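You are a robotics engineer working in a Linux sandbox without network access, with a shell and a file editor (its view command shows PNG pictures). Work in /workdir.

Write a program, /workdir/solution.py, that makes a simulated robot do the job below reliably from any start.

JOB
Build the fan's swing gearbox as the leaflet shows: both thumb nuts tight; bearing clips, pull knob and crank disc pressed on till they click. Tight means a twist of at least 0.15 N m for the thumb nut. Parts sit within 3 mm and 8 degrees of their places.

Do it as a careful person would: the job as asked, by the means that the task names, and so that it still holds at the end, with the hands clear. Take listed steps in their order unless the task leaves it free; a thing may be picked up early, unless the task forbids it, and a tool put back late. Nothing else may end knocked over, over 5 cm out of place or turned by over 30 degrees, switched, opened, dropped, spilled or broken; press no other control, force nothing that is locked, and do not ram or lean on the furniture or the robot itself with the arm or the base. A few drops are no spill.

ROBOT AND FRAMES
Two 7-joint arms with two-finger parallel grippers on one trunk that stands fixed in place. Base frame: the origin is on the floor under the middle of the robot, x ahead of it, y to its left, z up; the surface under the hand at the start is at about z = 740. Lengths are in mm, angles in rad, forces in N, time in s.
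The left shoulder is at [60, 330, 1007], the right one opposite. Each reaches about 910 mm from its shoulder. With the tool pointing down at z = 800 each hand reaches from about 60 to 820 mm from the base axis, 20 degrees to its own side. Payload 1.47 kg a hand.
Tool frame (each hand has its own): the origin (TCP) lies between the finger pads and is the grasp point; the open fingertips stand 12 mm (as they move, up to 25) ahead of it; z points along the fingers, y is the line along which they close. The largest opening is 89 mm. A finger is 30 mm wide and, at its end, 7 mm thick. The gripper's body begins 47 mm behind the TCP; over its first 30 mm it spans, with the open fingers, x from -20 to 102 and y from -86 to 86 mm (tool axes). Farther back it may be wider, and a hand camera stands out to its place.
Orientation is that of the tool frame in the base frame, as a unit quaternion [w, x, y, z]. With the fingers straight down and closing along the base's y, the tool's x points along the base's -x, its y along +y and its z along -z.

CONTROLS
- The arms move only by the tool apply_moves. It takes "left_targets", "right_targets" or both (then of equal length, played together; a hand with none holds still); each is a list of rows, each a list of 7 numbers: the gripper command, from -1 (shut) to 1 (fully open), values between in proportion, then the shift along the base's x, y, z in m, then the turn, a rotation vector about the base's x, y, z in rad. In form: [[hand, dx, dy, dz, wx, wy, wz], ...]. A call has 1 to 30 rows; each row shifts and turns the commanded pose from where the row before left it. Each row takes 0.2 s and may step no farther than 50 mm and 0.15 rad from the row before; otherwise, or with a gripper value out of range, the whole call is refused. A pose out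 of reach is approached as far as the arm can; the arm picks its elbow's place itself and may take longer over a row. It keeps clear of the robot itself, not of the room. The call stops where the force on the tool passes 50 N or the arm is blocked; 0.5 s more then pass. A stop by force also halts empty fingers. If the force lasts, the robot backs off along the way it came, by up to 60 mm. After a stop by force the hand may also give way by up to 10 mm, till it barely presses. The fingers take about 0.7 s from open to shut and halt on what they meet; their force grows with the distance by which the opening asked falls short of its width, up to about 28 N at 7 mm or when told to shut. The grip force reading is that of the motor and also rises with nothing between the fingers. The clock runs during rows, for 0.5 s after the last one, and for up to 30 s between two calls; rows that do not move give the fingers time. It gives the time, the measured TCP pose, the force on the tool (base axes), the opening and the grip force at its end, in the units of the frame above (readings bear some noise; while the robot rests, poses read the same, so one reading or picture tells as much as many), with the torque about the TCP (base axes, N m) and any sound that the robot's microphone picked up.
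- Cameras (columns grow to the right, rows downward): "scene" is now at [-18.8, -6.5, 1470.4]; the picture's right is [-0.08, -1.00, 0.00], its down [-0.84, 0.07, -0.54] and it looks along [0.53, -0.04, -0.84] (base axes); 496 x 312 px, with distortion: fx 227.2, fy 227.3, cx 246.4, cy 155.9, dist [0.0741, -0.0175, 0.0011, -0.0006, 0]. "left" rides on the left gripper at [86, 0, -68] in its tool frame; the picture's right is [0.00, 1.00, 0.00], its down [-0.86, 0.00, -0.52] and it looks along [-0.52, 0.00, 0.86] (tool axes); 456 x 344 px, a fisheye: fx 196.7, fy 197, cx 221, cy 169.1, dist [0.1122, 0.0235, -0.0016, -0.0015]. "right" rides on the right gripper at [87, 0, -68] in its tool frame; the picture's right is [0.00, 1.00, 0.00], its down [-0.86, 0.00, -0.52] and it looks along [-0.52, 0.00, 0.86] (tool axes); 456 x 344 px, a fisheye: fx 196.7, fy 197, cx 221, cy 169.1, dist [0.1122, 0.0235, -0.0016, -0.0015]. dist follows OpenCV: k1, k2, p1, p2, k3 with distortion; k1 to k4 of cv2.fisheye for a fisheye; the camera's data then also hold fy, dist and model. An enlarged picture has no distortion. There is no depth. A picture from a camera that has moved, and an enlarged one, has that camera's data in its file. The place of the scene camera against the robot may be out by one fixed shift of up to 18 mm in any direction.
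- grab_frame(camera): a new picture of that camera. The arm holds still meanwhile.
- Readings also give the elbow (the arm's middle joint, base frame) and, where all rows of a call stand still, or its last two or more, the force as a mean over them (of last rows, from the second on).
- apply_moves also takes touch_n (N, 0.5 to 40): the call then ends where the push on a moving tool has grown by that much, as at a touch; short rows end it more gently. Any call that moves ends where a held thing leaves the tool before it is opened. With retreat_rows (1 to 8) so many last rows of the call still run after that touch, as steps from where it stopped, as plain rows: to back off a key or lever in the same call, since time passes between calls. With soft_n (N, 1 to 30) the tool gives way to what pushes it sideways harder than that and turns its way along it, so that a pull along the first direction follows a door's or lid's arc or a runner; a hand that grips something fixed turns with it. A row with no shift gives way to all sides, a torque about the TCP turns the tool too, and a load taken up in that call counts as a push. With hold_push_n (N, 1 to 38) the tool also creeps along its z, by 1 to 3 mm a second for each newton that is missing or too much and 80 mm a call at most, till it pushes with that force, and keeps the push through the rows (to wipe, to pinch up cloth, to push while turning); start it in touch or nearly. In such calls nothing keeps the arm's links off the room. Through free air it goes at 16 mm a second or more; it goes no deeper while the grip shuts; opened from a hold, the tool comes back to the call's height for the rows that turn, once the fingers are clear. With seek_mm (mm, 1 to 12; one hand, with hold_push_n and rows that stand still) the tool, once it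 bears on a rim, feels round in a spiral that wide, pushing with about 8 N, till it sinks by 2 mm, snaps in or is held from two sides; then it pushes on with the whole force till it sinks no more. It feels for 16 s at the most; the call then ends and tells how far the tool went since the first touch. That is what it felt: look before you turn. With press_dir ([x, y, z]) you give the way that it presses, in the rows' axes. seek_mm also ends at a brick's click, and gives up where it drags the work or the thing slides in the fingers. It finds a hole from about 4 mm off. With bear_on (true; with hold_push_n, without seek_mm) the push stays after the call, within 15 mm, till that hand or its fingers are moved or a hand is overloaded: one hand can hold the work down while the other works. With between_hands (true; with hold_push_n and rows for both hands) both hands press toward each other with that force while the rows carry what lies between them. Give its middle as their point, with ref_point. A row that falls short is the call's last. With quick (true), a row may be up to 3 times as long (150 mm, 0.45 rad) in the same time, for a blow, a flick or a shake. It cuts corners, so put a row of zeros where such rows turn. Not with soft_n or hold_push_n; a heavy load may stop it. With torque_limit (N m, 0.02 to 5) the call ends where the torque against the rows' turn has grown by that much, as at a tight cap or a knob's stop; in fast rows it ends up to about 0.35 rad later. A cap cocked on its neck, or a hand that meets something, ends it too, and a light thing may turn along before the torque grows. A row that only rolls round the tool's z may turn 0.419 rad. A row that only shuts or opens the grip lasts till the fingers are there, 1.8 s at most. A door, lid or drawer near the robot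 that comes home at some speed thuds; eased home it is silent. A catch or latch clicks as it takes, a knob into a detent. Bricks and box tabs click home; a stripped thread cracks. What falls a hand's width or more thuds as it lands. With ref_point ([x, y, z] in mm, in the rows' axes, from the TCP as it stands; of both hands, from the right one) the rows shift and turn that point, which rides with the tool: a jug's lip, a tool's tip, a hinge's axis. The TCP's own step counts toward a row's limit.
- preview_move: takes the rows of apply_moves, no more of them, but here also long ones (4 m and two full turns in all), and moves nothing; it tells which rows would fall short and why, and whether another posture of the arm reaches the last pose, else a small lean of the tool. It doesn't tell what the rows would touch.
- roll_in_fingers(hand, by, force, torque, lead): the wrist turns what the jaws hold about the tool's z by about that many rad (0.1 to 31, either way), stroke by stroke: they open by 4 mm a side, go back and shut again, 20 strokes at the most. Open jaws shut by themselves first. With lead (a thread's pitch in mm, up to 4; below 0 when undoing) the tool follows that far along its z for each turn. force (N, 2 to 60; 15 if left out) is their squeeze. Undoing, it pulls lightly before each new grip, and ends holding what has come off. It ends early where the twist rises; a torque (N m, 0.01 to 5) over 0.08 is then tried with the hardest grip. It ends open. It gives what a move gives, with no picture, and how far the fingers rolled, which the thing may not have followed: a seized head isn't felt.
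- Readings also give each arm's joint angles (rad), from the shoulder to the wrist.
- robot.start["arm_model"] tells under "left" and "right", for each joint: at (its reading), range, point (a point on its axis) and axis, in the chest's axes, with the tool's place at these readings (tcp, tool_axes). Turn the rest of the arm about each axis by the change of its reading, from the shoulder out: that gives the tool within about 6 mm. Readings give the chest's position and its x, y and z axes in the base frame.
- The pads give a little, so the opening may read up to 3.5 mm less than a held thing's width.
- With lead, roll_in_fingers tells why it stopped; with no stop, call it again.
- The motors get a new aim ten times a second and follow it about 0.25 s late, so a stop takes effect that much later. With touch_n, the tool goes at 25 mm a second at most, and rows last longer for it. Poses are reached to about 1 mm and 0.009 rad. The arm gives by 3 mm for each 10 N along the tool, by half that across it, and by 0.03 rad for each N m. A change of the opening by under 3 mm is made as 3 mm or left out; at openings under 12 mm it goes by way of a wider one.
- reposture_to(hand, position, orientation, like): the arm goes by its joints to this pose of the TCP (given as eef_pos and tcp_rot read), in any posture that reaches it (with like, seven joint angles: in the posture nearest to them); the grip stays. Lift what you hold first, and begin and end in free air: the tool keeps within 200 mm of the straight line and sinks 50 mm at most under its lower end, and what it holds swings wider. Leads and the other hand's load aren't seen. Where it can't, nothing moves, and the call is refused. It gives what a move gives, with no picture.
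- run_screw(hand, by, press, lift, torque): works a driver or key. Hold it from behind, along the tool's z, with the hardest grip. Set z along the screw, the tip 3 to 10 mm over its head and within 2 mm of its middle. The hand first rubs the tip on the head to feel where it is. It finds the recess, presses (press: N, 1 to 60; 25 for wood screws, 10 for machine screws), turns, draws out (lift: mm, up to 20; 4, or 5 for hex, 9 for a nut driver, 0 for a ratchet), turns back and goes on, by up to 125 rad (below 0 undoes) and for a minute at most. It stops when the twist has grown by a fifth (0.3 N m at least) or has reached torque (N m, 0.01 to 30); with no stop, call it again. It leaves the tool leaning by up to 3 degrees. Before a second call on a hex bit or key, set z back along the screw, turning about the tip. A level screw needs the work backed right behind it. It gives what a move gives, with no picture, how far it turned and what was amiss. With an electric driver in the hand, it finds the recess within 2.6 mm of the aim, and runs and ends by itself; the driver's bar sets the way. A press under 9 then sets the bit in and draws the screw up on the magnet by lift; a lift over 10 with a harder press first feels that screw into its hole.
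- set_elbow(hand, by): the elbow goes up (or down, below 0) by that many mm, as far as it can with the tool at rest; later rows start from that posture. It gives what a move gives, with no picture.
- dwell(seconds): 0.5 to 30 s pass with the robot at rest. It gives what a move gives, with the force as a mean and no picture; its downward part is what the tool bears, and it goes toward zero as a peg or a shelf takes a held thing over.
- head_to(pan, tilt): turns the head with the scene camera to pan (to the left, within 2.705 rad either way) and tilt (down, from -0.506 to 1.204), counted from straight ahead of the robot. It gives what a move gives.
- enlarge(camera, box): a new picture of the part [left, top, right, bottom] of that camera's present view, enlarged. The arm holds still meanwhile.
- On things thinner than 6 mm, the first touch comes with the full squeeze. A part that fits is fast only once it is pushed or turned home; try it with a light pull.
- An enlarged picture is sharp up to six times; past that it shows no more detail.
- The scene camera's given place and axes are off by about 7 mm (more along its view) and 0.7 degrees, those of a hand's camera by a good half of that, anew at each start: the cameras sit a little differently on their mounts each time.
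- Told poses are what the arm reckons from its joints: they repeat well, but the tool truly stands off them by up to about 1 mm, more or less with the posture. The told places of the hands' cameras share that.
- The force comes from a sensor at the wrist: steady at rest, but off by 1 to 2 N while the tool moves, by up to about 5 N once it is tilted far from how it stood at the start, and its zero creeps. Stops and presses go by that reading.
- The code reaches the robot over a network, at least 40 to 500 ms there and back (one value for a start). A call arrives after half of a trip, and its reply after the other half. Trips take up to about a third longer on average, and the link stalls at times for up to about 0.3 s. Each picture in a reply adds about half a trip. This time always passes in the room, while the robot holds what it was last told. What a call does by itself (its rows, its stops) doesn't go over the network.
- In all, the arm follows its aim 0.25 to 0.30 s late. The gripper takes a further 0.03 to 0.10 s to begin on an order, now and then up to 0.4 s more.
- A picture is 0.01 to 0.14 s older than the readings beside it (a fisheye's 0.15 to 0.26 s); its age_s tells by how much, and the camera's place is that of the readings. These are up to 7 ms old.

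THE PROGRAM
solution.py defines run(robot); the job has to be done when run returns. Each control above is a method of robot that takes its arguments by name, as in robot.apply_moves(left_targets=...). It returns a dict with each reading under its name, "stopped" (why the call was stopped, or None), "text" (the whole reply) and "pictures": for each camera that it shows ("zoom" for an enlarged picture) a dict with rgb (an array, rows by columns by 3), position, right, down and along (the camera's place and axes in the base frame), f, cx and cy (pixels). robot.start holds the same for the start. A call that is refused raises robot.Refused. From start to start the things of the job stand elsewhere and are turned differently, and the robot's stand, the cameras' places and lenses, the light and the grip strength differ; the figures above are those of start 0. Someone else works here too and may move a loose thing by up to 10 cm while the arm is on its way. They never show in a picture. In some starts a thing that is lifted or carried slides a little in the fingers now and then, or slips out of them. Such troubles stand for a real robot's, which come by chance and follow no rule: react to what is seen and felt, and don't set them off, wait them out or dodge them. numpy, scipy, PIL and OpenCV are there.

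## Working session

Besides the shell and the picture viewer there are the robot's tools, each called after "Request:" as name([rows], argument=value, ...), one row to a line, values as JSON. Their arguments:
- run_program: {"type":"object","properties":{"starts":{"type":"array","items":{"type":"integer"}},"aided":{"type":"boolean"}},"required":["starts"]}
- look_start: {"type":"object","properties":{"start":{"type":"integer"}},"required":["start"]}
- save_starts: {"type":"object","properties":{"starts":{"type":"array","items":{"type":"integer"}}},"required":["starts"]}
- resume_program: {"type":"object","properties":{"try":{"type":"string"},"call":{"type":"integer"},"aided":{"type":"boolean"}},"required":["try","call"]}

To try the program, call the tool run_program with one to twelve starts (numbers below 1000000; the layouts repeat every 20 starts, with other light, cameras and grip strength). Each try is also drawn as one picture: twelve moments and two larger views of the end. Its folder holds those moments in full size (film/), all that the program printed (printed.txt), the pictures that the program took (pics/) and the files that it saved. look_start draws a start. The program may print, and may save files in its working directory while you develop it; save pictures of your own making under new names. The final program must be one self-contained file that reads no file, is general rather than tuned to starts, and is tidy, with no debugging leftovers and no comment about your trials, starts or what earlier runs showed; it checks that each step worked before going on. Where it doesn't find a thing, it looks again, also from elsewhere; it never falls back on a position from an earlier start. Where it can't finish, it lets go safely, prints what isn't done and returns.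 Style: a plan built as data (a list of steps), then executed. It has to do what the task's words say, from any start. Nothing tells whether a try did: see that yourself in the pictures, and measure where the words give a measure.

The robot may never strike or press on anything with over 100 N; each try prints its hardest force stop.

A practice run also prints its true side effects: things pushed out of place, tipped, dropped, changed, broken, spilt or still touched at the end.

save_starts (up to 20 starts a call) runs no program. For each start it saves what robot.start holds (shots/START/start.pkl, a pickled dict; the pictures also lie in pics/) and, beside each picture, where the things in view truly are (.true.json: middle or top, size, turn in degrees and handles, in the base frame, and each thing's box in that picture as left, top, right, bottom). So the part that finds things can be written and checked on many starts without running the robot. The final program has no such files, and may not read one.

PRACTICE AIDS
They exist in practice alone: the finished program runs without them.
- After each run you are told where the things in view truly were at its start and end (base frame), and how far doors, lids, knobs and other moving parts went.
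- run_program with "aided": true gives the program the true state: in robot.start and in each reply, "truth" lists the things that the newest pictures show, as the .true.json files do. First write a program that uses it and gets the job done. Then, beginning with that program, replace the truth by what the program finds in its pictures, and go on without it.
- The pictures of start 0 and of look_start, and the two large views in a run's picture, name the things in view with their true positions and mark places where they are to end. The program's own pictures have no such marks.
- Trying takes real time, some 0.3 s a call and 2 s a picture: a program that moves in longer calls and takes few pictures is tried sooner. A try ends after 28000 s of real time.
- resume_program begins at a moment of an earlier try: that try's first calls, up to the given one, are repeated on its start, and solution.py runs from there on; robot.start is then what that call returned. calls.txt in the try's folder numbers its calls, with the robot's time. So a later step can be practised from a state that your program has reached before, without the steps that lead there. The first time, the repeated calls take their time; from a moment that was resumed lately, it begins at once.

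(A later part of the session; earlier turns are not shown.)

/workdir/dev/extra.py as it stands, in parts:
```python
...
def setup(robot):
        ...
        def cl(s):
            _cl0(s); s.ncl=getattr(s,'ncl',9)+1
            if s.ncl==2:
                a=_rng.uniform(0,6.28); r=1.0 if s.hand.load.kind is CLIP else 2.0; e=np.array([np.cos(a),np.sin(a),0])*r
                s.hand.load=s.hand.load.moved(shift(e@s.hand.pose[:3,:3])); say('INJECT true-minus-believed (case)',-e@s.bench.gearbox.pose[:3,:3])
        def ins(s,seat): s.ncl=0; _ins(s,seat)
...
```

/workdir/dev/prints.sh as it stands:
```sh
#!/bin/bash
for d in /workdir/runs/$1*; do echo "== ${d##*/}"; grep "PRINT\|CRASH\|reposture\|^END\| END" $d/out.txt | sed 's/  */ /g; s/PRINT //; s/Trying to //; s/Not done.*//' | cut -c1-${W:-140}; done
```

Request:
run_program(starts=[120,121,123,125,128,131,134,136], aided=true)

```text
start 120: the program ran to its end; ended at 645 s after 303 calls; force stops 0; side effects: none; picture: runs/026_start120/film.png
truly, at the start (base frame, mm): steel worm middle [498.0, 210.0, 753.0], turned -137.0 degrees; long steel axle middle [562.0, 209.0, 775.0], turned -90.0 degrees; long steel axle middle [562.0, 165.0, 775.0], turned -90.0 degrees; white worm wheel middle [298.0, -33.0, 756.0], turned 173.0 degrees; yellow double gear middle [418.0, 13.0, 760.0], turned 26.0 degrees; gear spacer middle [418.0, 80.0, 756.0], turned -167.0 degrees; large red gear middle [352.0, -195.0, 757.0], turned -90.0 degrees; clutch sleeve middle [271.0, 23.0, 749.0], turned -90.0 degrees; gear cover middle [464.0, -275.0, 761.0], turned -8.0 degrees; bearing clip middle [412.0, -119.0, 752.0], turned -126.0 degrees; bearing clip middle [513.0, 323.0, 752.0], turned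 -143.0 degrees; thumb nut middle [640.0, -142.0, 746.0], turned -89.0 degrees; thumb nut middle [552.0, -36.0, 754.0], turned 124.0 degrees; pull knob middle [323.0, -102.0, 758.0], turned -137.0 degrees; crank disc middle [571.0, -134.0, 757.0], turned -94.0 degrees; gear case middle [487.0, -50.0, 774.0], turned -90.0 degrees
truly, at the end (base frame, mm): steel worm middle [498.0, 210.0, 753.0], turned -137.0 degrees; long steel axle middle [487.0, -75.0, 777.0], turned 0.0 degrees; long steel axle middle [487.0, -25.0, 777.0], turned 135.0 degrees; white worm wheel middle [298.0, -33.0, 756.0], turned 173.0 degrees; yellow double gear middle [418.0, 13.0, 760.0], turned 26.0 degrees; gear spacer middle [418.0, 80.0, 756.0], turned -167.0 degrees; large red gear middle [352.0, -195.0, 757.0], turned -90.0 degrees; clutch sleeve middle [271.0, 23.0, 749.0], turned -92.0 degrees; gear cover middle [487.0, -50.0, 776.0], turned 90.0 degrees; bearing clip middle [412.0, -119.0, 752.0], turned -126.0 degrees; bearing clip middle [513.0, 323.0, 752.0], turned -143.0 degrees; thumb nut middle [640.0, -142.0, 746.0], turned -89.0 degrees; thumb nut middle [552.0, -36.0, 754.0], turned 124.0 degrees; pull knob middle [325.0, -103.0, 758.0], turned -48.0 degrees; crank disc middle [571.0, -134.0, 757.0], turned -94.0 degrees; white plug middle [543.0, 525.0, 746.0], turned 90.0 degrees

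start 121: the program ran to its end; ended at 1626 s after 803 calls; force stops 0; side effects: none; picture: runs/026_start121/film.png
truly, at the start (base frame, mm): steel worm middle [446.0, 81.0, 753.0], turned -109.0 degrees; long steel axle middle [612.0, 309.0, 775.0], turned -90.0 degrees; long steel axle middle [612.0, 265.0, 775.0], turned -90.0 degrees; white worm wheel middle [632.0, 32.0, 756.0], turned 45.0 degrees; yellow double gear middle [692.0, 166.0, 752.0], turned -18.0 degrees; gear spacer middle [432.0, 423.0, 756.0], turned -83.0 degrees; large red gear middle [402.0, -95.0, 757.0], turned -90.0 degrees; clutch sleeve middle [313.0, 16.0, 747.0], turned -85.0 degrees; gear cover middle [587.0, -175.0, 761.0], turned -90.0 degrees; bearing clip middle [668.0, 309.0, 752.0], turned 151.0 degrees; bearing clip middle [352.0, 201.0, 752.0], turned -146.0 degrees; thumb nut middle [644.0, -146.0, 754.0], turned 168.0 degrees; thumb nut middle [320.0, -289.0, 750.0], turned 69.0 degrees; pull knob middle [456.0, -211.0, 758.0], turned -102.0 degrees; crank disc middle [514.0, -98.0, 757.0], turned 89.0 degrees; blue work board middle [502.0, 50.0, 750.0], turned -90.0 degrees
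truly, at the end (base frame, mm): steel worm middle [521.0, 100.0, 762.0], turned 95.0 degrees; long steel axle middle [528.0, 28.0, 777.0], turned 103.0 degrees; short brass axle middle [525.0, 55.0, 767.0], turned 98.0 degrees; long steel axle middle [522.0, 79.0, 777.0], turned 72.0 degrees; white worm wheel middle [522.0, 79.0, 766.0], turned 95.0 degrees; yellow double gear middle [525.0, 55.0, 770.0], turned -115.0 degrees; gear spacer middle [528.0, 28.0, 766.0], turned 151.0 degrees; large red gear middle [529.0, 28.0, 779.0], turned 108.0 degrees; clutch sleeve middle [523.0, 79.0, 779.0], turned 73.0 degrees; gear cover middle [587.0, -175.0, 761.0], turned -90.0 degrees; bearing clip middle [539.0, 102.0, 768.0], turned -86.0 degrees; bearing clip middle [502.0, 98.0, 768.0], turned 95.0 degrees; thumb nut middle [644.0, -146.0, 754.0], turned 168.0 degrees; thumb nut middle [319.0, -289.0, 749.0], turned 69.0 degrees; pull knob middle [459.0, -212.0, 758.0], turned -13.0 degrees; crank disc middle [514.0, -98.0, 757.0], turned 89.0 degrees

start 123: the program ran to its end; ended at 1600 s after 845 calls; force stops 0; side effects: none; picture: runs/026_start123/film.png
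truly, at the start (base frame, mm): steel worm middle [468.0, 38.0, 753.0], turned -139.0 degrees; long steel axle middle [662.0, 259.0, 775.0], turned -90.0 degrees; short brass axle middle [662.0, 171.0, 765.0], turned -90.0 degrees; long steel axle middle [662.0, 215.0, 775.0], turned -90.0 degrees; white worm wheel middle [715.0, 29.0, 756.0], turned 140.0 degrees; yellow double gear middle [514.0, -100.0, 760.0], turned 36.0 degrees; gear spacer middle [614.0, 375.0, 756.0], turned -88.0 degrees; large red gear middle [452.0, -145.0, 757.0], turned -90.0 degrees; clutch sleeve middle [683.0, -36.0, 752.0], turned -146.0 degrees; gear cover middle [609.0, -305.0, 761.0], turned -98.0 degrees; bearing clip middle [414.0, 244.0, 752.0], turned 16.0 degrees; bearing clip middle [554.0, 338.0, 752.0], turned 74.0 degrees; thumb nut middle [515.0, -373.0, 754.0], turned 131.0 degrees; thumb nut middle [390.0, -326.0, 754.0], turned -156.0 degrees; pull knob middle [518.0, -42.0, 758.0], turned 75.0 degrees; crank disc middle [403.0, -103.0, 757.0], turned 3.0 degrees
truly, at the end (base frame, mm): steel worm middle [591.0, 47.0, 762.0], turned 89.0 degrees; long steel axle middle [590.0, -25.0, 777.0], turned 72.0 degrees; short brass axle middle [590.0, 2.0, 767.0], turned -15.0 degrees; long steel axle middle [591.0, 26.0, 777.0], turned 102.0 degrees; white worm wheel middle [591.0, 26.0, 766.0], turned 14.0 degrees; yellow double gear middle [589.0, 2.0, 770.0], turned 23.0 degrees; gear spacer middle [589.0, -25.0, 766.0], turned 92.0 degrees; large red gear middle [590.0, -25.0, 779.0], turned 96.0 degrees; clutch sleeve middle [591.0, 26.0, 779.0], turned 143.0 degrees; gear cover middle [609.0, -305.0, 761.0], turned -98.0 degrees; bearing clip middle [610.0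, 46.0, 768.0], turned -91.0 degrees; bearing clip middle [572.0, 47.0, 768.0], turned -91.0 degrees; thumb nut middle [515.0, -373.0, 754.0], turned 131.0 degrees; thumb nut middle [390.0, -326.0, 754.0], turned -156.0 degrees; pull knob middle [520.0, -42.0, 758.0], turned -15.0 degrees; crank disc middle [403.0, -103.0, 757.0], turned 3.0 degrees

start 125: the program ran to its end; ended at 1418 s after 754 calls; force stops 0; side effects: none; picture: runs/026_start125/film.png
truly, at the start (base frame, mm): steel worm middle [556.0, -49.0, 753.0], turned 106.0 degrees; long steel axle middle [512.0, 259.0, 775.0], turned -90.0 degrees; long steel axle middle [512.0, 215.0, 775.0], turned -90.0 degrees; white worm wheel middle [406.0, -160.0, 756.0], turned -163.0 degrees; yellow double gear middle [293.0, 48.0, 760.0], turned 162.0 degrees; gear spacer middle [553.0, 165.0, 756.0], turned 36.0 degrees; large red gear middle [302.0, -145.0, 757.0], turned -90.0 degrees; clutch sleeve middle [386.0, 113.0, 752.0], turned 77.0 degrees; gear cover middle [284.0, -69.0, 761.0], turned 9.0 degrees; bearing clip middle [287.0, 278.0, 752.0], turned -117.0 degrees; bearing clip middle [280.0, 346.0, 752.0], turned -126.0 degrees; thumb nut middle [560.0, -214.0, 754.0], turned 166.0 degrees; thumb nut middle [545.0, -121.0, 754.0], turned -16.0 degrees; pull knob middle [499.0, -7.0, 758.0], turned 168.0 degrees; crank disc middle [427.0, -246.0, 757.0], turned -172.0 degrees; gear case middle [437.0, 0.0, 774.0], turned -90.0 degrees
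truly, at the end (base frame, mm): steel worm middle [431.0, 53.0, 762.0], turned -87.0 degrees; long steel axle middle [432.0, -20.0, 777.0], turned -126.0 degrees; short brass axle middle [432.0, 8.0, 767.0], turned 38.0 degrees; long steel axle middle [431.0, 31.0, 777.0], turned -71.0 degrees; white worm wheel middle [430.0, 31.0, 766.0], turned 169.0 degrees; yellow double gear middle [432.0, 8.0, 770.0], turned 46.0 degrees; gear spacer middle [433.0, -20.0, 766.0], turned -13.0 degrees; large red gear middle [432.0, -20.0, 779.0], turned 33.0 degrees; clutch sleeve middle [430.0, 31.0, 779.0], turned -153.0 degrees; gear cover middle [284.0, -69.0, 761.0], turned 9.0 degrees; bearing clip middle [449.0, 53.0, 768.0], turned 92.0 degrees; bearing clip middle [411.0, 51.0, 768.0], turned 92.0 degrees; thumb nut middle [560.0, -214.0, 754.0], turned 166.0 degrees; thumb nut middle [545.0, -121.0, 754.0], turned -16.0 degrees; pull knob middle [499.0, -5.0, 758.0], turned 79.0 degrees; crank disc middle [427.0, -246.0, 757.0], turned -172.0 degrees

start 128: the program ran to its end; ended at 596 s after 285 calls; force stops 0; side effects: none; picture: runs/026_start128/film.png
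truly, at the start (base frame, mm): steel worm middle [551.0, 1.0, 753.0], turned -87.0 degrees; long steel axle middle [512.0, 259.0, 775.0], turned -90.0 degrees; short brass axle middle [512.0, 171.0, 765.0], turned -90.0 degrees; long steel axle middle [512.0, 215.0, 775.0], turned -90.0 degrees; white worm wheel middle [349.0, 272.0, 756.0], turned -99.0 degrees; yellow double gear middle [258.0, 36.0, 760.0], turned -136.0 degrees; gear spacer middle [573.0, 137.0, 756.0], turned -37.0 degrees; large red gear middle [302.0, -145.0, 757.0], turned -90.0 degrees; clutch sleeve middle [319.0, -55.0, 752.0], turned 57.0 degrees; gear cover middle [356.0, -302.0, 761.0], turned 8.0 degrees; bearing clip middle [454.0, 376.0, 752.0], turned -10.0 degrees; bearing clip middle [542.0, 92.0, 752.0], turned -78.0 degrees; thumb nut middle [568.0, -205.0, 754.0], turned 65.0 degrees; thumb nut middle [458.0, 113.0, 754.0], turned 34.0 degrees; pull knob middle [267.0, -213.0, 758.0], turned -108.0 degrees; crank disc middle [223.0, -263.0, 756.0], turned 128.0 degrees
truly, at the end (base frame, mm): steel worm middle [551.0, 1.0, 753.0], turned -87.0 degrees; long steel axle middle [437.0, -25.0, 777.0], turned -65.0 degrees; long steel axle middle [437.0, 26.0, 777.0], turned 41.0 degrees; white worm wheel middle [349.0, 272.0, 756.0], turned -99.0 degrees; yellow double gear middle [258.0, 36.0, 760.0], turned -136.0 degrees; gear spacer middle [573.0, 137.0, 756.0], turned -37.0 degrees; large red gear middle [302.0, -145.0, 757.0], turned -90.0 degrees; clutch sleeve middle [319.0, -55.0, 752.0], turned 57.0 degrees; gear cover middle [437.0, 1.0, 776.0], turned 90.0 degrees; bearing clip middle [454.0, 376.0, 752.0], turned -10.0 degrees; bearing clip middle [542.0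, 92.0, 752.0], turned -78.0 degrees; thumb nut middle [568.0, -205.0, 754.0], turned 65.0 degrees; thumb nut middle [458.0, 113.0, 754.0], turned 34.0 degrees; pull knob middle [269.0, -214.0, 758.0], turned -20.0 degrees; crank disc middle [222.0, -263.0, 756.0], turned 128.0 degrees; white plug middle [493.0, 575.0, 746.0], turned 90.0 degrees

start 131: the program ran to its end; ended at 1224 s after 691 calls; force stops 0; side effects: none; picture: runs/026_start131/film.png
truly, at the start (base frame, mm): steel worm middle [286.0, 251.0, 753.0], turned -95.0 degrees; long steel axle middle [512.0, 259.0, 775.0], turned -90.0 degrees; long steel axle middle [512.0, 215.0, 775.0], turned -90.0 degrees; white worm wheel middle [252.0, 342.0, 756.0], turned 98.0 degrees; yellow double gear middle [561.0, 312.0, 760.0], turned -165.0 degrees; gear spacer middle [306.0, 186.0, 756.0], turned 23.0 degrees; large red gear middle [302.0, -145.0, 757.0], turned -90.0 degrees; clutch sleeve middle [379.0, 84.0, 752.0], turned 151.0 degrees; gear cover middle [525.0, -211.0, 761.0], turned -77.0 degrees; bearing clip middle [264.0, 113.0, 752.0], turned 106.0 degrees; bearing clip middle [499.0, 81.0, 752.0], turned 6.0 degrees; thumb nut middle [331.0, -3.0, 754.0], turned 119.0 degrees; thumb nut middle [317.0, 79.0, 754.0], turned -27.0 degrees; pull knob middle [293.0, -93.0, 758.0], turned 144.0 degrees; crank disc middle [229.0, 3.0, 757.0], turned -125.0 degrees; gear case middle [437.0, 0.0, 774.0], turned -90.0 degrees
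truly, at the end (base frame, mm): steel worm middle [439.0, 47.0, 762.0], turned -90.0 degrees; long steel axle middle [439.0, -24.0, 777.0], turned -71.0 degrees; short brass axle middle [439.0, 2.0, 767.0], turned -23.0 degrees; long steel axle middle [440.0, 26.0, 777.0], turned 102.0 degrees; white worm wheel middle [439.0, 26.0, 766.0], turned 81.0 degrees; yellow double gear middle [440.0, 2.0, 770.0], turned 60.0 degrees; gear spacer middle [439.0, -24.0, 766.0], turned 62.0 degrees; large red gear middle [439.0, -24.0, 779.0], turned 107.0 degrees; clutch sleeve middle [439.0, 26.0, 779.0], turned 105.0 degrees; gear cover middle [525.0, -211.0, 761.0], turned -77.0 degrees; bearing clip middle [421.0, 47.0, 768.0], turned 90.0 degrees; bearing clip middle [459.0, 47.0, 768.0], turned -91.0 degrees; thumb nut middle [331.0, -3.0, 754.0], turned 119.0 degrees; thumb nut middle [317.0, 79.0, 754.0], turned -27.0 degrees; pull knob middle [294.0, -91.0, 758.0], turned 55.0 degrees; crank disc middle [229.0, 3.0, 757.0], turned -125.0 degrees

start 134: the program ran to its end; ended at 1025 s after 533 calls; force stops 0; side effects: none; picture: runs/026_start134/film.png
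truly, at the start (base frame, mm): steel worm middle [360.0, -4.0, 753.0], turned 109.0 degrees; long steel axle middle [612.0, 259.0, 775.0], turned -90.0 degrees; short brass axle middle [612.0, 171.0, 765.0], turned -90.0 degrees; long steel axle middle [612.0, 215.0, 775.0], turned -90.0 degrees; white worm wheel middle [456.0, 80.0, 756.0], turned -60.0 degrees; yellow double gear middle [441.0, -28.0, 760.0], turned 180.0 degrees; gear spacer middle [636.0, 22.0, 756.0], turned 69.0 degrees; large red gear middle [402.0, -145.0, 757.0], turned -90.0 degrees; clutch sleeve middle [454.0, -313.0, 752.0], turned 36.0 degrees; gear cover middle [603.0, -147.0, 761.0], turned 168.0 degrees; bearing clip middle [313.0, 231.0, 746.0], turned -47.0 degrees; bearing clip middle [449.0, 150.0, 752.0], turned -23.0 degrees; thumb nut middle [336.0, -186.0, 754.0], turned 118.0 degrees; thumb nut middle [353.0, 78.0, 754.0], turned 71.0 degrees; pull knob middle [469.0, -183.0, 758.0], turned -100.0 degrees; crank disc middle [377.0, -337.0, 757.0], turned -8.0 degrees
truly, at the end (base frame, mm): steel worm middle [360.0, -4.0, 753.0], turned 109.0 degrees; long steel axle middle [538.0, 4.0, 757.0], turned -1.0 degrees; long steel axle middle [530.0, 29.0, 757.0], turned -176.0 degrees; white worm wheel middle [456.0, 80.0, 756.0], turned -60.0 degrees; yellow double gear middle [441.0, -28.0, 760.0], turned 180.0 degrees; gear spacer middle [636.0, 22.0, 756.0], turned 69.0 degrees; large red gear middle [402.0, -145.0, 757.0], turned -90.0 degrees; clutch sleeve middle [454.0, -313.0, 752.0], turned 36.0 degrees; gear cover middle [603.0, -147.0, 761.0], turned 168.0 degrees; bearing clip middle [313.0, 231.0, 746.0], turned -47.0 degrees; bearing clip middle [449.0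, 150.0, 752.0], turned -23.0 degrees; thumb nut middle [336.0, -186.0, 754.0], turned 118.0 degrees; thumb nut middle [353.0, 78.0, 754.0], turned 71.0 degrees; pull knob middle [471.0, -183.0, 758.0], turned -11.0 degrees; crank disc middle [377.0, -337.0, 757.0], turned -8.0 degrees; white plug middle [593.0, 575.0, 746.0], turned 90.0 degrees

start 136: the program ran to its end; ended at 593 s after 285 calls; force stops 0; side effects: none; picture: runs/026_start136/film.png
truly, at the start (base frame, mm): steel worm middle [658.0, -31.0, 753.0], turned -107.0 degrees; long steel axle middle [612.0, 309.0, 775.0], turned -90.0 degrees; short brass axle middle [612.0, 221.0, 765.0], turned -90.0 degrees; long steel axle middle [612.0, 265.0, 775.0], turned -90.0 degrees; white worm wheel middle [490.0, 421.0, 756.0], turned -40.0 degrees; yellow double gear middle [356.0, 261.0, 760.0], turned -30.0 degrees; gear spacer middle [392.0, 89.0, 756.0], turned 102.0 degrees; large red gear middle [402.0, -95.0, 757.0], turned -90.0 degrees; clutch sleeve middle [459.0, -337.0, 752.0], turned 125.0 degrees; gear cover middle [556.0, -142.0, 761.0], turned 88.0 degrees; bearing clip middle [690.0, 248.0, 744.0], turned -64.0 degrees; bearing clip middle [466.0, 298.0, 752.0], turned 17.0 degrees; thumb nut middle [450.0, 87.0, 754.0], turned 151.0 degrees; thumb nut middle [665.0, -154.0, 754.0], turned 146.0 degrees; pull knob middle [309.0, -105.0, 750.0], turned 148.0 degrees; crank disc middle [321.0, -290.0, 755.0], turned -48.0 degrees
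truly, at the end (base frame, mm): steel worm middle [658.0, -31.0, 753.0], turned -107.0 degrees; long steel axle middle [537.0, 25.0, 777.0], turned 83.0 degrees; short brass axle middle [612.0, 221.0, 765.0], turned -90.0 degrees; long steel axle middle [537.0, 76.0, 777.0], turned 29.0 degrees; white worm wheel middle [490.0, 421.0, 756.0], turned -40.0 degrees; yellow double gear middle [356.0, 261.0, 760.0], turned -30.0 degrees; gear spacer middle [392.0, 89.0, 756.0], turned 102.0 degrees; large red gear middle [402.0, -95.0, 757.0], turned -90.0 degrees; clutch sleeve middle [459.0, -337.0, 752.0], turned 125.0 degrees; gear cover middle [537.0, 51.0, 776.0], turned -90.0 degrees; bearing clip middle [690.0, 248.0, 744.0], turned -64.0 degrees; bearing clip middle [466.0, 298.0, 752.0], turned 17.0 degrees; thumb nut middle [450.0, 87.0, 754.0], turned 151.0 degrees; thumb nut middle [665.0, -154.0, 754.0], turned 146.0 degrees; pull knob middle [309.0, -105.0, 750.0], turned 148.0 degrees; crank disc middle [321.0, -290.0, 755.0], turned -48.0 degrees
```

```bash
cd /workdir && dev/prints.sh 026; grep -h "cwd\|VARIANT" runs/026*/out.txt; tail -25 runs/026_start120/out.txt | cut -c1-170
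```

```text
== 026_start120
 514 c234 v80 put on the cover: the gear cover is not where it was.
 590 c282 v96 put on the cover: the gear cover is not in its seat.
 630 c299 v102 Stopped: the gearbox is nowhere in sight. 
 645 c303 v102 END real 848 cpu 179
== 026_start121
 631 c286 v90 put on the second bearing clip: the bearing clip is not where it was.
1626 c803 v228 END real 1951 cpu 256
== 026_start123
 661 c322 v91 put on the second bearing clip: the bearing clip slipped from the fingers.
 822 c402 v103 put on the second bearing clip: the bearing clip is not in its seat.
1600 c845 v197 END real 2277 cpu 206
== 026_start125
 433 c221 v71 reposture_to left aim [ 380. 280. 1060.] yaw -27 tilt -0 is [ 380.9 279.6 1060.8] yaw -27 tilt -0 [-0.34 -0.58 0.37 2.26 0.2 1
 444 c230 v71 put on the first bearing clip: the left hand does not get to its goal.
 662 c349 v99 put on the second bearing clip: the fingers did not shut on the bearing clip.
 686 c362 v102 put on the second bearing clip: the fingers did not shut on the bearing clip.
1418 c754 v194 END real 1949 cpu 202
== 026_start128
 542 c266 v88 put on the cover: the gear cover is not in its seat.
 581 c281 v94 Stopped: the gearbox is nowhere in sight. 
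 596 c285 v94 END real 730 cpu 127
== 026_start131
 826 c448 v124 reposture_to left aim [ 380. 280. 1060.] yaw 25 tilt -0 is [ 380.2 280.4 1059.6] yaw 25 tilt -0 [-1.36 -1.16 0.82 2.19 0.77 1
 838 c457 v124 put on the worm wheel: the left hand does not get to its goal.
 850 c467 v124 reposture_to left aim [ 380. 280. 1060.] yaw 46 tilt -0 is [ 380.3 280.2 1059.9] yaw 46 tilt 0 [-1.77 -1.53 0.71 2.12 0.98 2.
1224 c691 v170 END real 1630 cpu 182
== 026_start134
 462 c228 v70 put in the first steel axle: the long steel axle is not in its seat.
 578 c297 v82 put in the first steel axle: the long steel axle is not in its seat.
 923 c477 v152 put in the first steel axle: the long steel axle is not where it was.
 966 c503 v161 put in the first steel axle: the long steel axle slipped from the fingers.
1015 c529 v171 put in the first steel axle: the fingers did not shut on the long steel axle.
1015 c529 v171 Stopped: 5 attempts to put in the first steel axle failed. 
1025 c533 v171 END real 1291 cpu 236
== 026_start136
 538 c268 v88 put on the cover: the gear cover is not in its seat.
 576 c281 v94 Stopped: the gearbox is nowhere in sight. 
 593 c285 v94 END real 725 cpu 122
   0 c0 v-1 cwd /workdir/runs/026_start120
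   0 c0 v-1 VARIANT 120 0
   0 c0 v-1 cwd /workdir/runs/026_start121
   0 c0 v-1 VARIANT 121 1
   0 c0 v-1 cwd /workdir/runs/026_start123
   0 c0 v-1 VARIANT 123 3
   0 c0 v-1 cwd /workdir/runs/026_start125
   0 c0 v-1 VARIANT 125 1
   0 c0 v-1 cwd /workdir/runs/026_start128
   0 c0 v-1 VARIANT 128 0
   0 c0 v-1 cwd /workdir/runs/026_start131
   0 c0 v-1 VARIANT 131 3
   0 c0 v-1 cwd /workdir/runs/026_start134
   0 c0 v-1 VARIANT 134 2
   0 c0 v-1 cwd /workdir/runs/026_start136
   0 c0 v-1 VARIANT 136 0
 526 c243 v83   locate gear cover at [ 452.6 -309.6  761.4] lean 0 yaw -191.1 err [ 0.6 -0.6  0.4] ev [   0.87    0.82 1377.15] merit 32.9 OK 6.6s
 546 c253 v87  grasp gear cover 0.56 right w59 o73 pitch -0 tip [ 0.   0.  15.3] tool [ 452.6 -309.6  784.3] yaw 169 tilt 0 0.3s
 551 c255 v88   track glance gear cover at [ 452.4 -309.7  761.4] lean 0 yaw -191.1 err [ 0.4 -0.7  0.4] ev [  0.91   0.89 544.38] moved [-0.21 -0.18  0.  ]
 556 c257 v88   feel free tips [259.3 -34.3  31.3] miss [ 0.2 -0.2  0.2] F [-0.4  0.2  0.8]
 556 c258 v89   track glance gear cover at [ 452.8 -309.4  761.4] lean 0 yaw -191.1 err [ 0.8 -0.4  0.4] ev [  0.92   0.81 704.42] moved [0.41 0.29 0.  ]
 558 c259 v89   feel free tips [258.5 -34.5  18.9] miss [-0.4  0.3  0.2] F [-0.2  0.1  0.5]
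 560 c260 v89   opening 58.8 asked 52
 563 c263 v90   load [-0.3  0.  -0.3] pitch 0.2 [  0.83   0.93 420.89] err [ 0.6 -0.5  0.8]
 563 c263 v90  goal [488.1 -50.9 798.2] yaw -90 tilt -0 lean 0 0.0s
 568 c265 v91   track glance gearbox at [487.  -50.3 776.1] lean 0 yaw -90.1 err ? ev [   0.73    0.72 2422.91] moved [-1.1   0.53  0.09]
 571 c267 v92   load [-0.3 -0.  -0.3] pitch 0.1 [  0.84   0.67 421.25] err [ 0.5 -0.1  0.6]
 575 c269 v92   feel free part [-0.8  0.1 51.9] low 38.3 miss [0.  0.9 0.2] F [-0.1  0.1  0.4]
 575 c271 v94   load [0.2 0.  0.1] pitch 0.2 [  0.79   0.66 422.26] err [ 0.1 -0.3  0.8]
 580 c273 v94   feel TOUCH part [-0.4  0.6 27.9] low 14.4 miss [0.6 0.4 3.1] F [-0.4 -0.4  1.1]
 590 c282 v96   track measure gearbox at [482. -51. 776.] lean 0 yaw -89.8 err [-5.  -1.   0.5] ev [   0.09    0.28 3832.8 ] moved [-4.96 -0.66 -0.12]
 590 c282 v96  MEASURE gear cover True miss [-0.3  0.7 -1.2] ang 2.0 ev [   0.15    0.1  1123.14] err [-4.3 -0.7 -1.9]
 590 c282 v96 PRINT Trying to put on the cover: the gear cover is not in its seat.
 597 c287 v97   track review gearbox at [481.3 -52.5 776. ] lean 0 yaw -90.1 err [-5.7 -2.5  0.5] ev [   0.16    0.03 2034.1 ] moved [-0.72 -1.51  0.  ]
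 601 c291 v98   level_fit gearbox at [490.4 -88.7 776. ] lean 0 yaw 82.6 err [  3.4 -38.7   0.5] ev [   0.11    0.09 2342.19] 4.5s
 608 c293 v99   level_fit gearbox at [485.3 -62.8 776. ] lean 0 yaw 83.9 err ? ev [   0.11    0.15 2219.36] 4.7s
 616 c295 v100   level_fit gearbox at [485.3 -50.5 776. ] lean 0 yaw 89.9 err [-1.7 -0.5  0.5] ev [   0.12    0.35 1856.59] 4.5s
 623 c297 v101   level_fit gearbox at [487.1 -50.6 776. ] lean 0 yaw -90.1 err [ 0.1 -0.6  0.5] ev [   0.3     0.43 2332.87] 4.4s
 630 c299 v102   level_fit gearbox at [488.4 -51.7 776. ] lean 0 yaw 89.8 err [ 1.4 -1.7  0.5] ev [   0.25    0.32 2326.09] 4.4s
 630 c299 v102 PRINT Stopped: the gearbox is nowhere in sight. Not done: put on the cover; put on the first thumb nut; tighten the first thumb nut; put on the second thum
 645 c303 v102 END real 848 cpu 179
```

```bash
cd /workdir && for r in 121 125; do echo == $r; grep -A14 INJECT runs/026_start$r/out.txt | grep "INJECT\|SEEK\|RUBBED\|feel.*part\|MEASURE\|STOPPED\|HEARD" | sed 's/  */ /g; s/\[ /[/g; s/ c[0-9]* v[0-9]* / /; s/miss \[[^]]*\] F/F/; s/true-minus-believed (case)//' | cut -c1-230; done
```

```text
== 121
 457 INJECT  [-0.15 1.99 0. ]
 461 feel TOUCH part [-46.2 0.1 22.1] low 17.2 F [-0.1 0.1 0.5]
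 471 STOPPED apply_moves stopped in row 2 (left hand): it sank and bears again, or is held from two sides; the commanded pose is now the measured one
 471 SEEK ['the left tool went since the first touch: [-3.3, -1.2, -4.7]', 'stopped in row 2 (left hand): it sank and bears again, or is held from two sides; the commanded pose is now the measured one']
 471 RUBBED part [-45. -3.1 17.4] low 12.5 [-2.3 0.2 2.8]
 472 feel TOUCH part [-45. -2.8 17.4] low 12.5 F [-0.9 -0.5 0. ]
 481 MEASURE steel worm True miss [-0.5 0.9 0.9] ang 1.8 ev [0.46 0. 291.96] err [0.2 0.5 0.7]
 570 INJECT  [-0.32 -0.95 0. ]
 574 feel TOUCH part [-45.7 18.7 24.8] low 18.9 F [0. -0.2 0.5]
 581 STOPPED apply_moves stopped in row 2 (left hand): it sank and bears again, or is held from two sides; the commanded pose is now the measured one
 581 SEEK ['the left tool went since the first touch: [1.2, 2.0, -3.4]', 'stopped in row 2 (left hand): it sank and bears again, or is held from two sides; the commanded pose is now the measured one']
 581 RUBBED part [-47.5 19.6 21.8] low 15.8 [0.6 0.2 0.7]
 582 feel TOUCH part [-47.4 19.6 21.8] low 15.8 F [0.4 0. 0.6]
 591 MEASURE bearing clip True miss [0.1 -0.2 1.3] ang 1.2 ev [0.8 0.85 219.49] err [0.7 -0.2 -0.7]
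 612 HEARD heard: snap
1030 INJECT  [0.78 -0.63 0. ]
1034 feel TOUCH part [-46.2 -18.7 24.8] low 19.0 F [0. 0. 0.5]
1046 STOPPED apply_moves stopped in row 2 (left hand): it sank and bears again, or is held from two sides; the commanded pose is now the measured one
1046 SEEK ['the left tool went since the first touch: [-4.9, 6.1, -3.4]', 'stopped in row 2 (left hand): it sank and bears again, or is held from two sides; the commanded pose is now the measured one']
1046 RUBBED part [-51.8 -23. 21.5] low 15.5 [0.7 2.7 1.7]
1047 feel TOUCH part [-51.8 -23. 21.5] low 15.5 F [0.5 1.9 1.3]
1061 MEASURE bearing clip True miss [0.2 -0. 1. ] ang 1.0 ev [0.8 0.8 217.46] err [0.3 -0.5 -1.3]
1134 INJECT  [-0.7 -1.88 0. ]
1139 feel TOUCH part [-0.8 1.3 25.7] low 8.7 F [1.1 -0.1 0.1]
1142 STOPPED apply_moves stopped in row 2 (left hand): it sank and bears again, or is held from two sides; the commanded pose is now the measured one
1142 SEEK ['the left tool went since the first touch: [0.5, -0.3, -6.6]', 'stopped in row 2 (left hand): it sank and bears again, or is held from two sides; the commanded pose is now the measured one']
1142 RUBBED part [-0.7 1.6 19. ] low 2.0 [1.1 -0.3 0.3]
1143 feel TOUCH part [-0.7 1.6 19. ] low 2.0 F [0.7 0. 0.3]
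1152 MEASURE short brass axle True miss [-0. -0.3 0.3] ang 0.3 ev [0.83 0.77 121.16] err [-0.6 0.3 0.3]
1190 INJECT  [1.87 0.7 0. ]
1195 feel TOUCH part [-26. -0.3 36. ] low 9.0 F [0.3 0.2 -0.1]
1207 SEEK ['the left tool went since the first touch: [-10.0, -1.6, -0.5]']
1207 RUBBED part [-24.5 -9.7 28.6] low 1.6 [3.1 -2. 4.4]
1208 feel TOUCH part [-24.7 -9.7 28.6] low 1.6 F [3.1 -1.5 -0.8]
1219 MEASURE long steel axle True miss [0.1 0. -0.1] ang 0.4 ev [0.82 0.19 120.35] err [0.4 -0.6 -0. ]
1261 INJECT  [1.09 1.68 0. ]
1265 feel TOUCH part [25.3 -0.1 36.6] low 9.6 F [0. 0.1 -0.1]
1269 STOPPED apply_moves stopped in row 2 (left hand): it sank and bears again, or is held from two sides; the commanded pose is now the measured one
1269 SEEK ['the left tool went since the first touch: [-0.3, -0.4, -7.2]', 'stopped in row 2 (left hand): it sank and bears again, or is held from two sides; the commanded pose is now the measured one']
1269 RUBBED part [25.6 -0.8 29.4] low 2.3 [0.1 0.1 -0.1]
1270 feel TOUCH part [25.5 -0.7 29.4] low 2.3 F [0.3 0.1 0. ]
1283 MEASURE long steel axle True miss [0. 0.1 0.1] ang 0.4 ev [0.79 -0.04 163.62] err [0.5 -0.3 0.1]
1314 INJECT  [-1.85 -0.77 0. ]
1322 feel TOUCH part [-24.8 0.4 24.6] low 16.0 F [0.7 -2.5 0.2]
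1324 feel free part [-24.7 0.6 19.7] low 11.2 F [0.3 -0.4 0. ]
1336 MEASURE white worm wheel True miss [0.3 -0. -0.3] ang 2.0 ev [0.61 0.17 454.69] err [0.3 -0.8 0.1]
1384 INJECT  [1.23 1.57 0. ]
1388 feel TOUCH part [-0.8 1. 48.1] low 36.1 F [0.3 -0.1 0.6]
1405 SEEK ['the left tool went since the first touch: [0.0, -2.3, -0.1]']
1405 RUBBED part [1.2 0.9 47.7] low 35.8 [0.5 0.2 4.9]
1406 feel TOUCH part [1.6 0.5 47.5] low 35.6 F [0.3 -0.1 0.2]
1410 feel TOUCH part [-3.4 -0.6 39.9] low 28.0 F [0.2 -0.9 -0.5]
1413 feel TOUCH part [-2.7 -0.5 36.9] low 25.0 F [0.6 -0.5 0.5]
1416 feel TOUCH part [-2.7 -0.5 37.1] low 25.2 F [0.1 -0.2 0.6]
1418 feel TOUCH part [-3.4 -0.5 36.8] low 24.9 F [0. -0.3 0.5]
1421 feel TOUCH part [-3. -0.8 36.6] low 24.7 F [0.3 -0.1 -0.4]
1430 MEASURE yellow double gear True miss [0.2 -0.7 0.9] ang 2.5 ev [0.65 0.74 500.81] err [-0.9 -0.2 0.5]
1471 INJECT  [-0.43 1.95 0. ]
1479 feel TOUCH part [26.1 -1.1 18.7] low 10.3 F [-0.2 -0.5 0.1]
1491 MEASURE gear spacer True miss [-0.2 0.1 0.3] ang 2.1 ev [0.78 0.46 181.29] err [0.5 0.1 0.5]
1525 INJECT  [0.16 -1.99 0. ]
1530 feel TOUCH part [24.6 0.4 60.4] low 56.3 F [0.4 0.1 0.2]
1541 STOPPED apply_moves stopped in row 2 (left hand): it sank and bears again, or is held from two sides; the commanded pose is now the measured one
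1541 SEEK ['the left tool went since the first touch: [2.1, 0.8, -28.8]', 'stopped in row 2 (left hand): it sank and bears again, or is held from two sides; the commanded pose is now the measured one']
1541 RUBBED part [25.1 3.5 31.5] low 27.5 [0.3 0. -0.2]
1542 feel TOUCH part [25.2 3.5 31.5] low 27.5 F [0. -0.1 0.4]
1554 MEASURE large red gear True miss [-0.4 1.3 0.1] ang 2.8 ev [0.68 0.69 404.31] err [-0.6 0.6 -0.4]
1599 INJECT  [-1.99 0.15 0. ]
1605 feel TOUCH part [-24.3 -0.2 31.9] low 27.3 F [0.4 -0.1 0.2]
1618 MEASURE clutch sleeve True miss [-0.2 0.3 0.4] ang 1.3 ev [0.73 0.73 210.01] err [-0.3 -0.1 0.8]
== 125
 396 INJECT  [-0.15 1.99 0. ]
 399 feel TOUCH part [-46.2 0.7 23. ] low 18.0 F [0. -0.8 0.5]
 404 STOPPED apply_moves stopped in row 2 (left hand): it sank and bears again, or is held from two sides; the commanded pose is now the measured one
 404 SEEK ['the left tool went since the first touch: [-2.6, -0.4, -5.5]', 'stopped in row 2 (left hand): it sank and bears again, or is held from two sides; the commanded pose is now the measured one']
 404 RUBBED part [-45.9 -1.7 17.4] low 12.4 [-0.1 -0.2 0. ]
 405 feel TOUCH part [-45.8 -1.4 17.4] low 12.4 F [-0.2 -0.1 0.4]
 413 MEASURE steel worm True miss [-0.2 0.8 0.4] ang 1.5 ev [0.47 0.05 282.76] err [0.6 1.3 -0. ]
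 594 INJECT  [-0.31 -0.95 0. ]
 597 feel TOUCH part [-46.4 19. 21.9] low 16.1 F [0.2 -1. -0.5]
 605 MEASURE bearing clip True miss [0.2 -0.2 1.7] ang 0.7 ev [0.77 0.83 219.86] err [0.4 0.1 -0.4]
 624 HEARD heard: snap
 632 MEASURE bearing clip True miss [0. -0.2 0.7] ang 0.6 ev [0.78 0.75 164.49] err [0.8 0. 0.6]
 792 INJECT  [0.78 -0.62 0. ]
 796 feel TOUCH part [-46.1 -18.7 25. ] low 19.1 F [-0.1 -0.6 -0.3]
 809 STOPPED apply_moves stopped in row 2 (left hand): it sank and bears again, or is held from two sides; the commanded pose is now the measured one
 809 SEEK ['the left tool went since the first touch: [-6.1, 6.3, -4.0]', 'stopped in row 2 (left hand): it sank and bears again, or is held from two sides; the commanded pose is now the measured one']
 809 RUBBED part [-52.5 -24.5 21.2] low 15.2 [0. 0.1 1.5]
 810 feel TOUCH part [-52.6 -24.5 21.3] low 15.3 F [0.2 -0.3 1. ]
 821 MEASURE bearing clip True miss [0.3 -0.4 1.7] ang 0.9 ev [0.77 0.79 218.18] err [0.9 0.6 -0.2]
 878 INJECT  [-0.73 -1.86 0. ]
 881 feel TOUCH part [-1.6 0.5 27.2] low 10.2 F [0.4 -0.7 -0.1]
 884 STOPPED apply_moves stopped in row 2 (left hand): it sank and bears again, or is held from two sides; the commanded pose is now the measured one
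 884 SEEK ['the left tool went since the first touch: [0.2, -0.4, -6.6]', 'stopped in row 2 (left hand): it sank and bears again, or is held from two sides; the commanded pose is now the measured one']
 884 RUBBED part [-0.8 2.1 19. ] low 2.0 [0.4 -0.8 -0.1]
 885 feel TOUCH part [-0.8 2.1 19. ] low 2.0 F [0. -1. -0.1]
 892 MEASURE short brass axle True miss [0.2 -0.3 -0.2] ang 0.7 ev [0.79 0.79 123.29] err [0.1 0.5 -0.3]
 918 INJECT  [1.88 0.67 0. ]
 921 feel TOUCH part [-25.6 -0.9 37.2] low 10.2 F [0. -0.2 0. ]
 926 STOPPED apply_moves stopped in row 2 (left hand): it sank and bears again, or is held from two sides; the commanded pose is now the measured one
 926 SEEK ['the left tool went since the first touch: [-0.4, 3.1, -8.1]', 'stopped in row 2 (left hand): it sank and bears again, or is held from two sides; the commanded pose is now the measured one']
 926 RUBBED part [-28.7 -0.8 28.8] low 1.8 [-0.2 -1.2 0.1]
 927 feel TOUCH part [-28.7 -0.7 28.8] low 1.8 F [-0.2 -1. 0.2]
 935 MEASURE long steel axle True miss [0.1 -0.1 -0.3] ang 0.2 ev [0.77 0.03 166.18] err [0.2 0.4 -0.7]
 964 INJECT  [1.01 1.73 0. ]
 967 feel TOUCH part [25. 0.9 37.2] low 10.2 F [0.1 -0.7 0.2]
 971 STOPPED apply_moves stopped in row 2 (left hand): it sank and bears again, or is held from two sides; the commanded pose is now the measured one
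 971 SEEK ['the left tool went since the first touch: [-2.6, 1.1, -8.2]', 'stopped in row 2 (left hand): it sank and bears again, or is held from two sides; the commanded pose is now the measured one']
 971 RUBBED part [24.6 -1.4 28.9] low 1.8 [-0.3 -0.5 0.3]
 972 feel TOUCH part [24.7 -1.4 28.9] low 1.8 F [0.1 -0.6 0.2]
 980 MEASURE long steel axle True miss [0.1 -0. 0. ] ang 0.2 ev [0.74 -0.06 168.18] err [0.8 0.7 -0.1]
1022 INJECT  [-1.81 -0.84 0. ]
1025 feel TOUCH part [-26.1 0.4 63.8] low 55.3 F [0.8 -0.3 0.2]
1042 SEEK ['the right tool went since the first touch: [2.5, 0.3, -0.1]']
1042 RUBBED part [-26.7 3.5 63.6] low 55.0 [0.3 -0.4 4.2]
1044 feel TOUCH part [-26.3 3.2 63.7] low 55.1 F [0.5 -0.4 0. ]
1046 feel TOUCH part [-27.3 -0.7 63.8] low 55.3 F [0.6 -0.3 0. ]
1063 SEEK ['the right tool went since the first touch: [2.6, 0.3, 0.0]']
1063 RUBBED part [-27.3 3. 63.5] low 55.0 [0.6 -0.6 4.6]
1064 feel TOUCH part [-26.7 3.4 63.6] low 55.1 F [0.4 -0.6 1. ]
1067 feel TOUCH part [-23.8 -1.2 63.7] low 55.2 F [0.6 -0.2 -0.1]
1084 SEEK ['the right tool went since the first touch: [2.5, -0.6, -0.2]']
1084 RUBBED part [-23.8 2.4 63.4] low 54.7 [0.4 -0.4 3.5]
1085 feel TOUCH part [-23.8 2.4 62.9] low 54.2 F [0.5 -0.6 -0.8]
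1088 feel TOUCH part [-24.9 -3.1 63.8] low 55.1 F [0.7 -0.5 0.1]
1105 SEEK ['the right tool went since the first touch: [1.9, -0.6, -0.1]']
1173 INJECT  [1.16 1.63 0. ]
1176 feel TOUCH part [-0.6 0. 48.1] low 36.2 F [-0.1 -0.2 0.8]
1193 SEEK ['the left tool went since the first touch: [2.9, 0.4, 0.0]']
1193 RUBBED part [-0.7 3.7 48.3] low 36.4 [-0.3 -0.3 5.9]
1194 feel TOUCH part [-0.9 3.4 48.4] low 36.5 F [-0.1 -0.8 1. ]
1197 feel TOUCH part [-2.9 0.1 48.4] low 36.5 F [0. -0.7 0.5]
1206 STOPPED apply_moves stopped in row 2 (left hand): it sank and bears again, or is held from two sides; the commanded pose is now the measured one
1206 SEEK ['the left tool went since the first touch: [-3.1, 1.5, -10.7]', 'stopped in row 2 (left hand): it sank and bears again, or is held from two sides; the commanded pose is now the measured one']
1206 RUBBED part [-5. -2.4 37.1] low 25.2 [0.4 -1.6 1.6]
1207 feel TOUCH part [-4.3 -1.9 29.2] low 17.3 F [0.5 -2. -0.3]
1210 feel TOUCH part [-3.9 -1.9 22.3] low 10.4 F [0.4 -0.8 0.7]
1222 MEASURE yellow double gear True miss [-0.7 -0.4 1.6] ang 1.8 ev [0.64 0.8 489.77] err [-0. 0.7 1. ]
1251 INJECT  [-0.52 1.93 0. ]
1258 feel TOUCH part [25.8 -1. 18.5] low 10.1 F [-0.6 -0.5 0.3]
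1266 MEASURE gear spacer True miss [0.5 0. -0.3] ang 0.1 ev [0.73 0.55 179.92] err [0.7 0.2 -0.5]
1306 INJECT  [0.24 -1.99 0. ]
1312 feel TOUCH part [25.9 0.7 31.1] low 27.0 F [0.2 -0.5 -0.3]
1322 MEASURE large red gear True miss [0.5 -1.2 0.6] ang 2.3 ev [0.67 0.64 366.77] err [-0.8 -0.4 0. ]
1379 INJECT  [-2. 0.06 0. ]
1382 feel TOUCH part [-25. 0.2 60.3] low 55.8 F [0.8 -0.8 -0.4]
1402 SEEK ['the left tool went since the first touch: [-1.0, 0.6, -0.5]']
1402 RUBBED part [-25.8 -0.5 31.4] low 26.8 [1.7 -1. 3.3]
1403 feel TOUCH part [-26.2 -1.4 31.1] low 26.6 F [0.6 -1.5 -0.1]
1413 MEASURE clutch sleeve True miss [0.3 -0.4 0.1] ang 1.4 ev [0.73 0.76 205.13] err [1. 0.5 -0.1]
```

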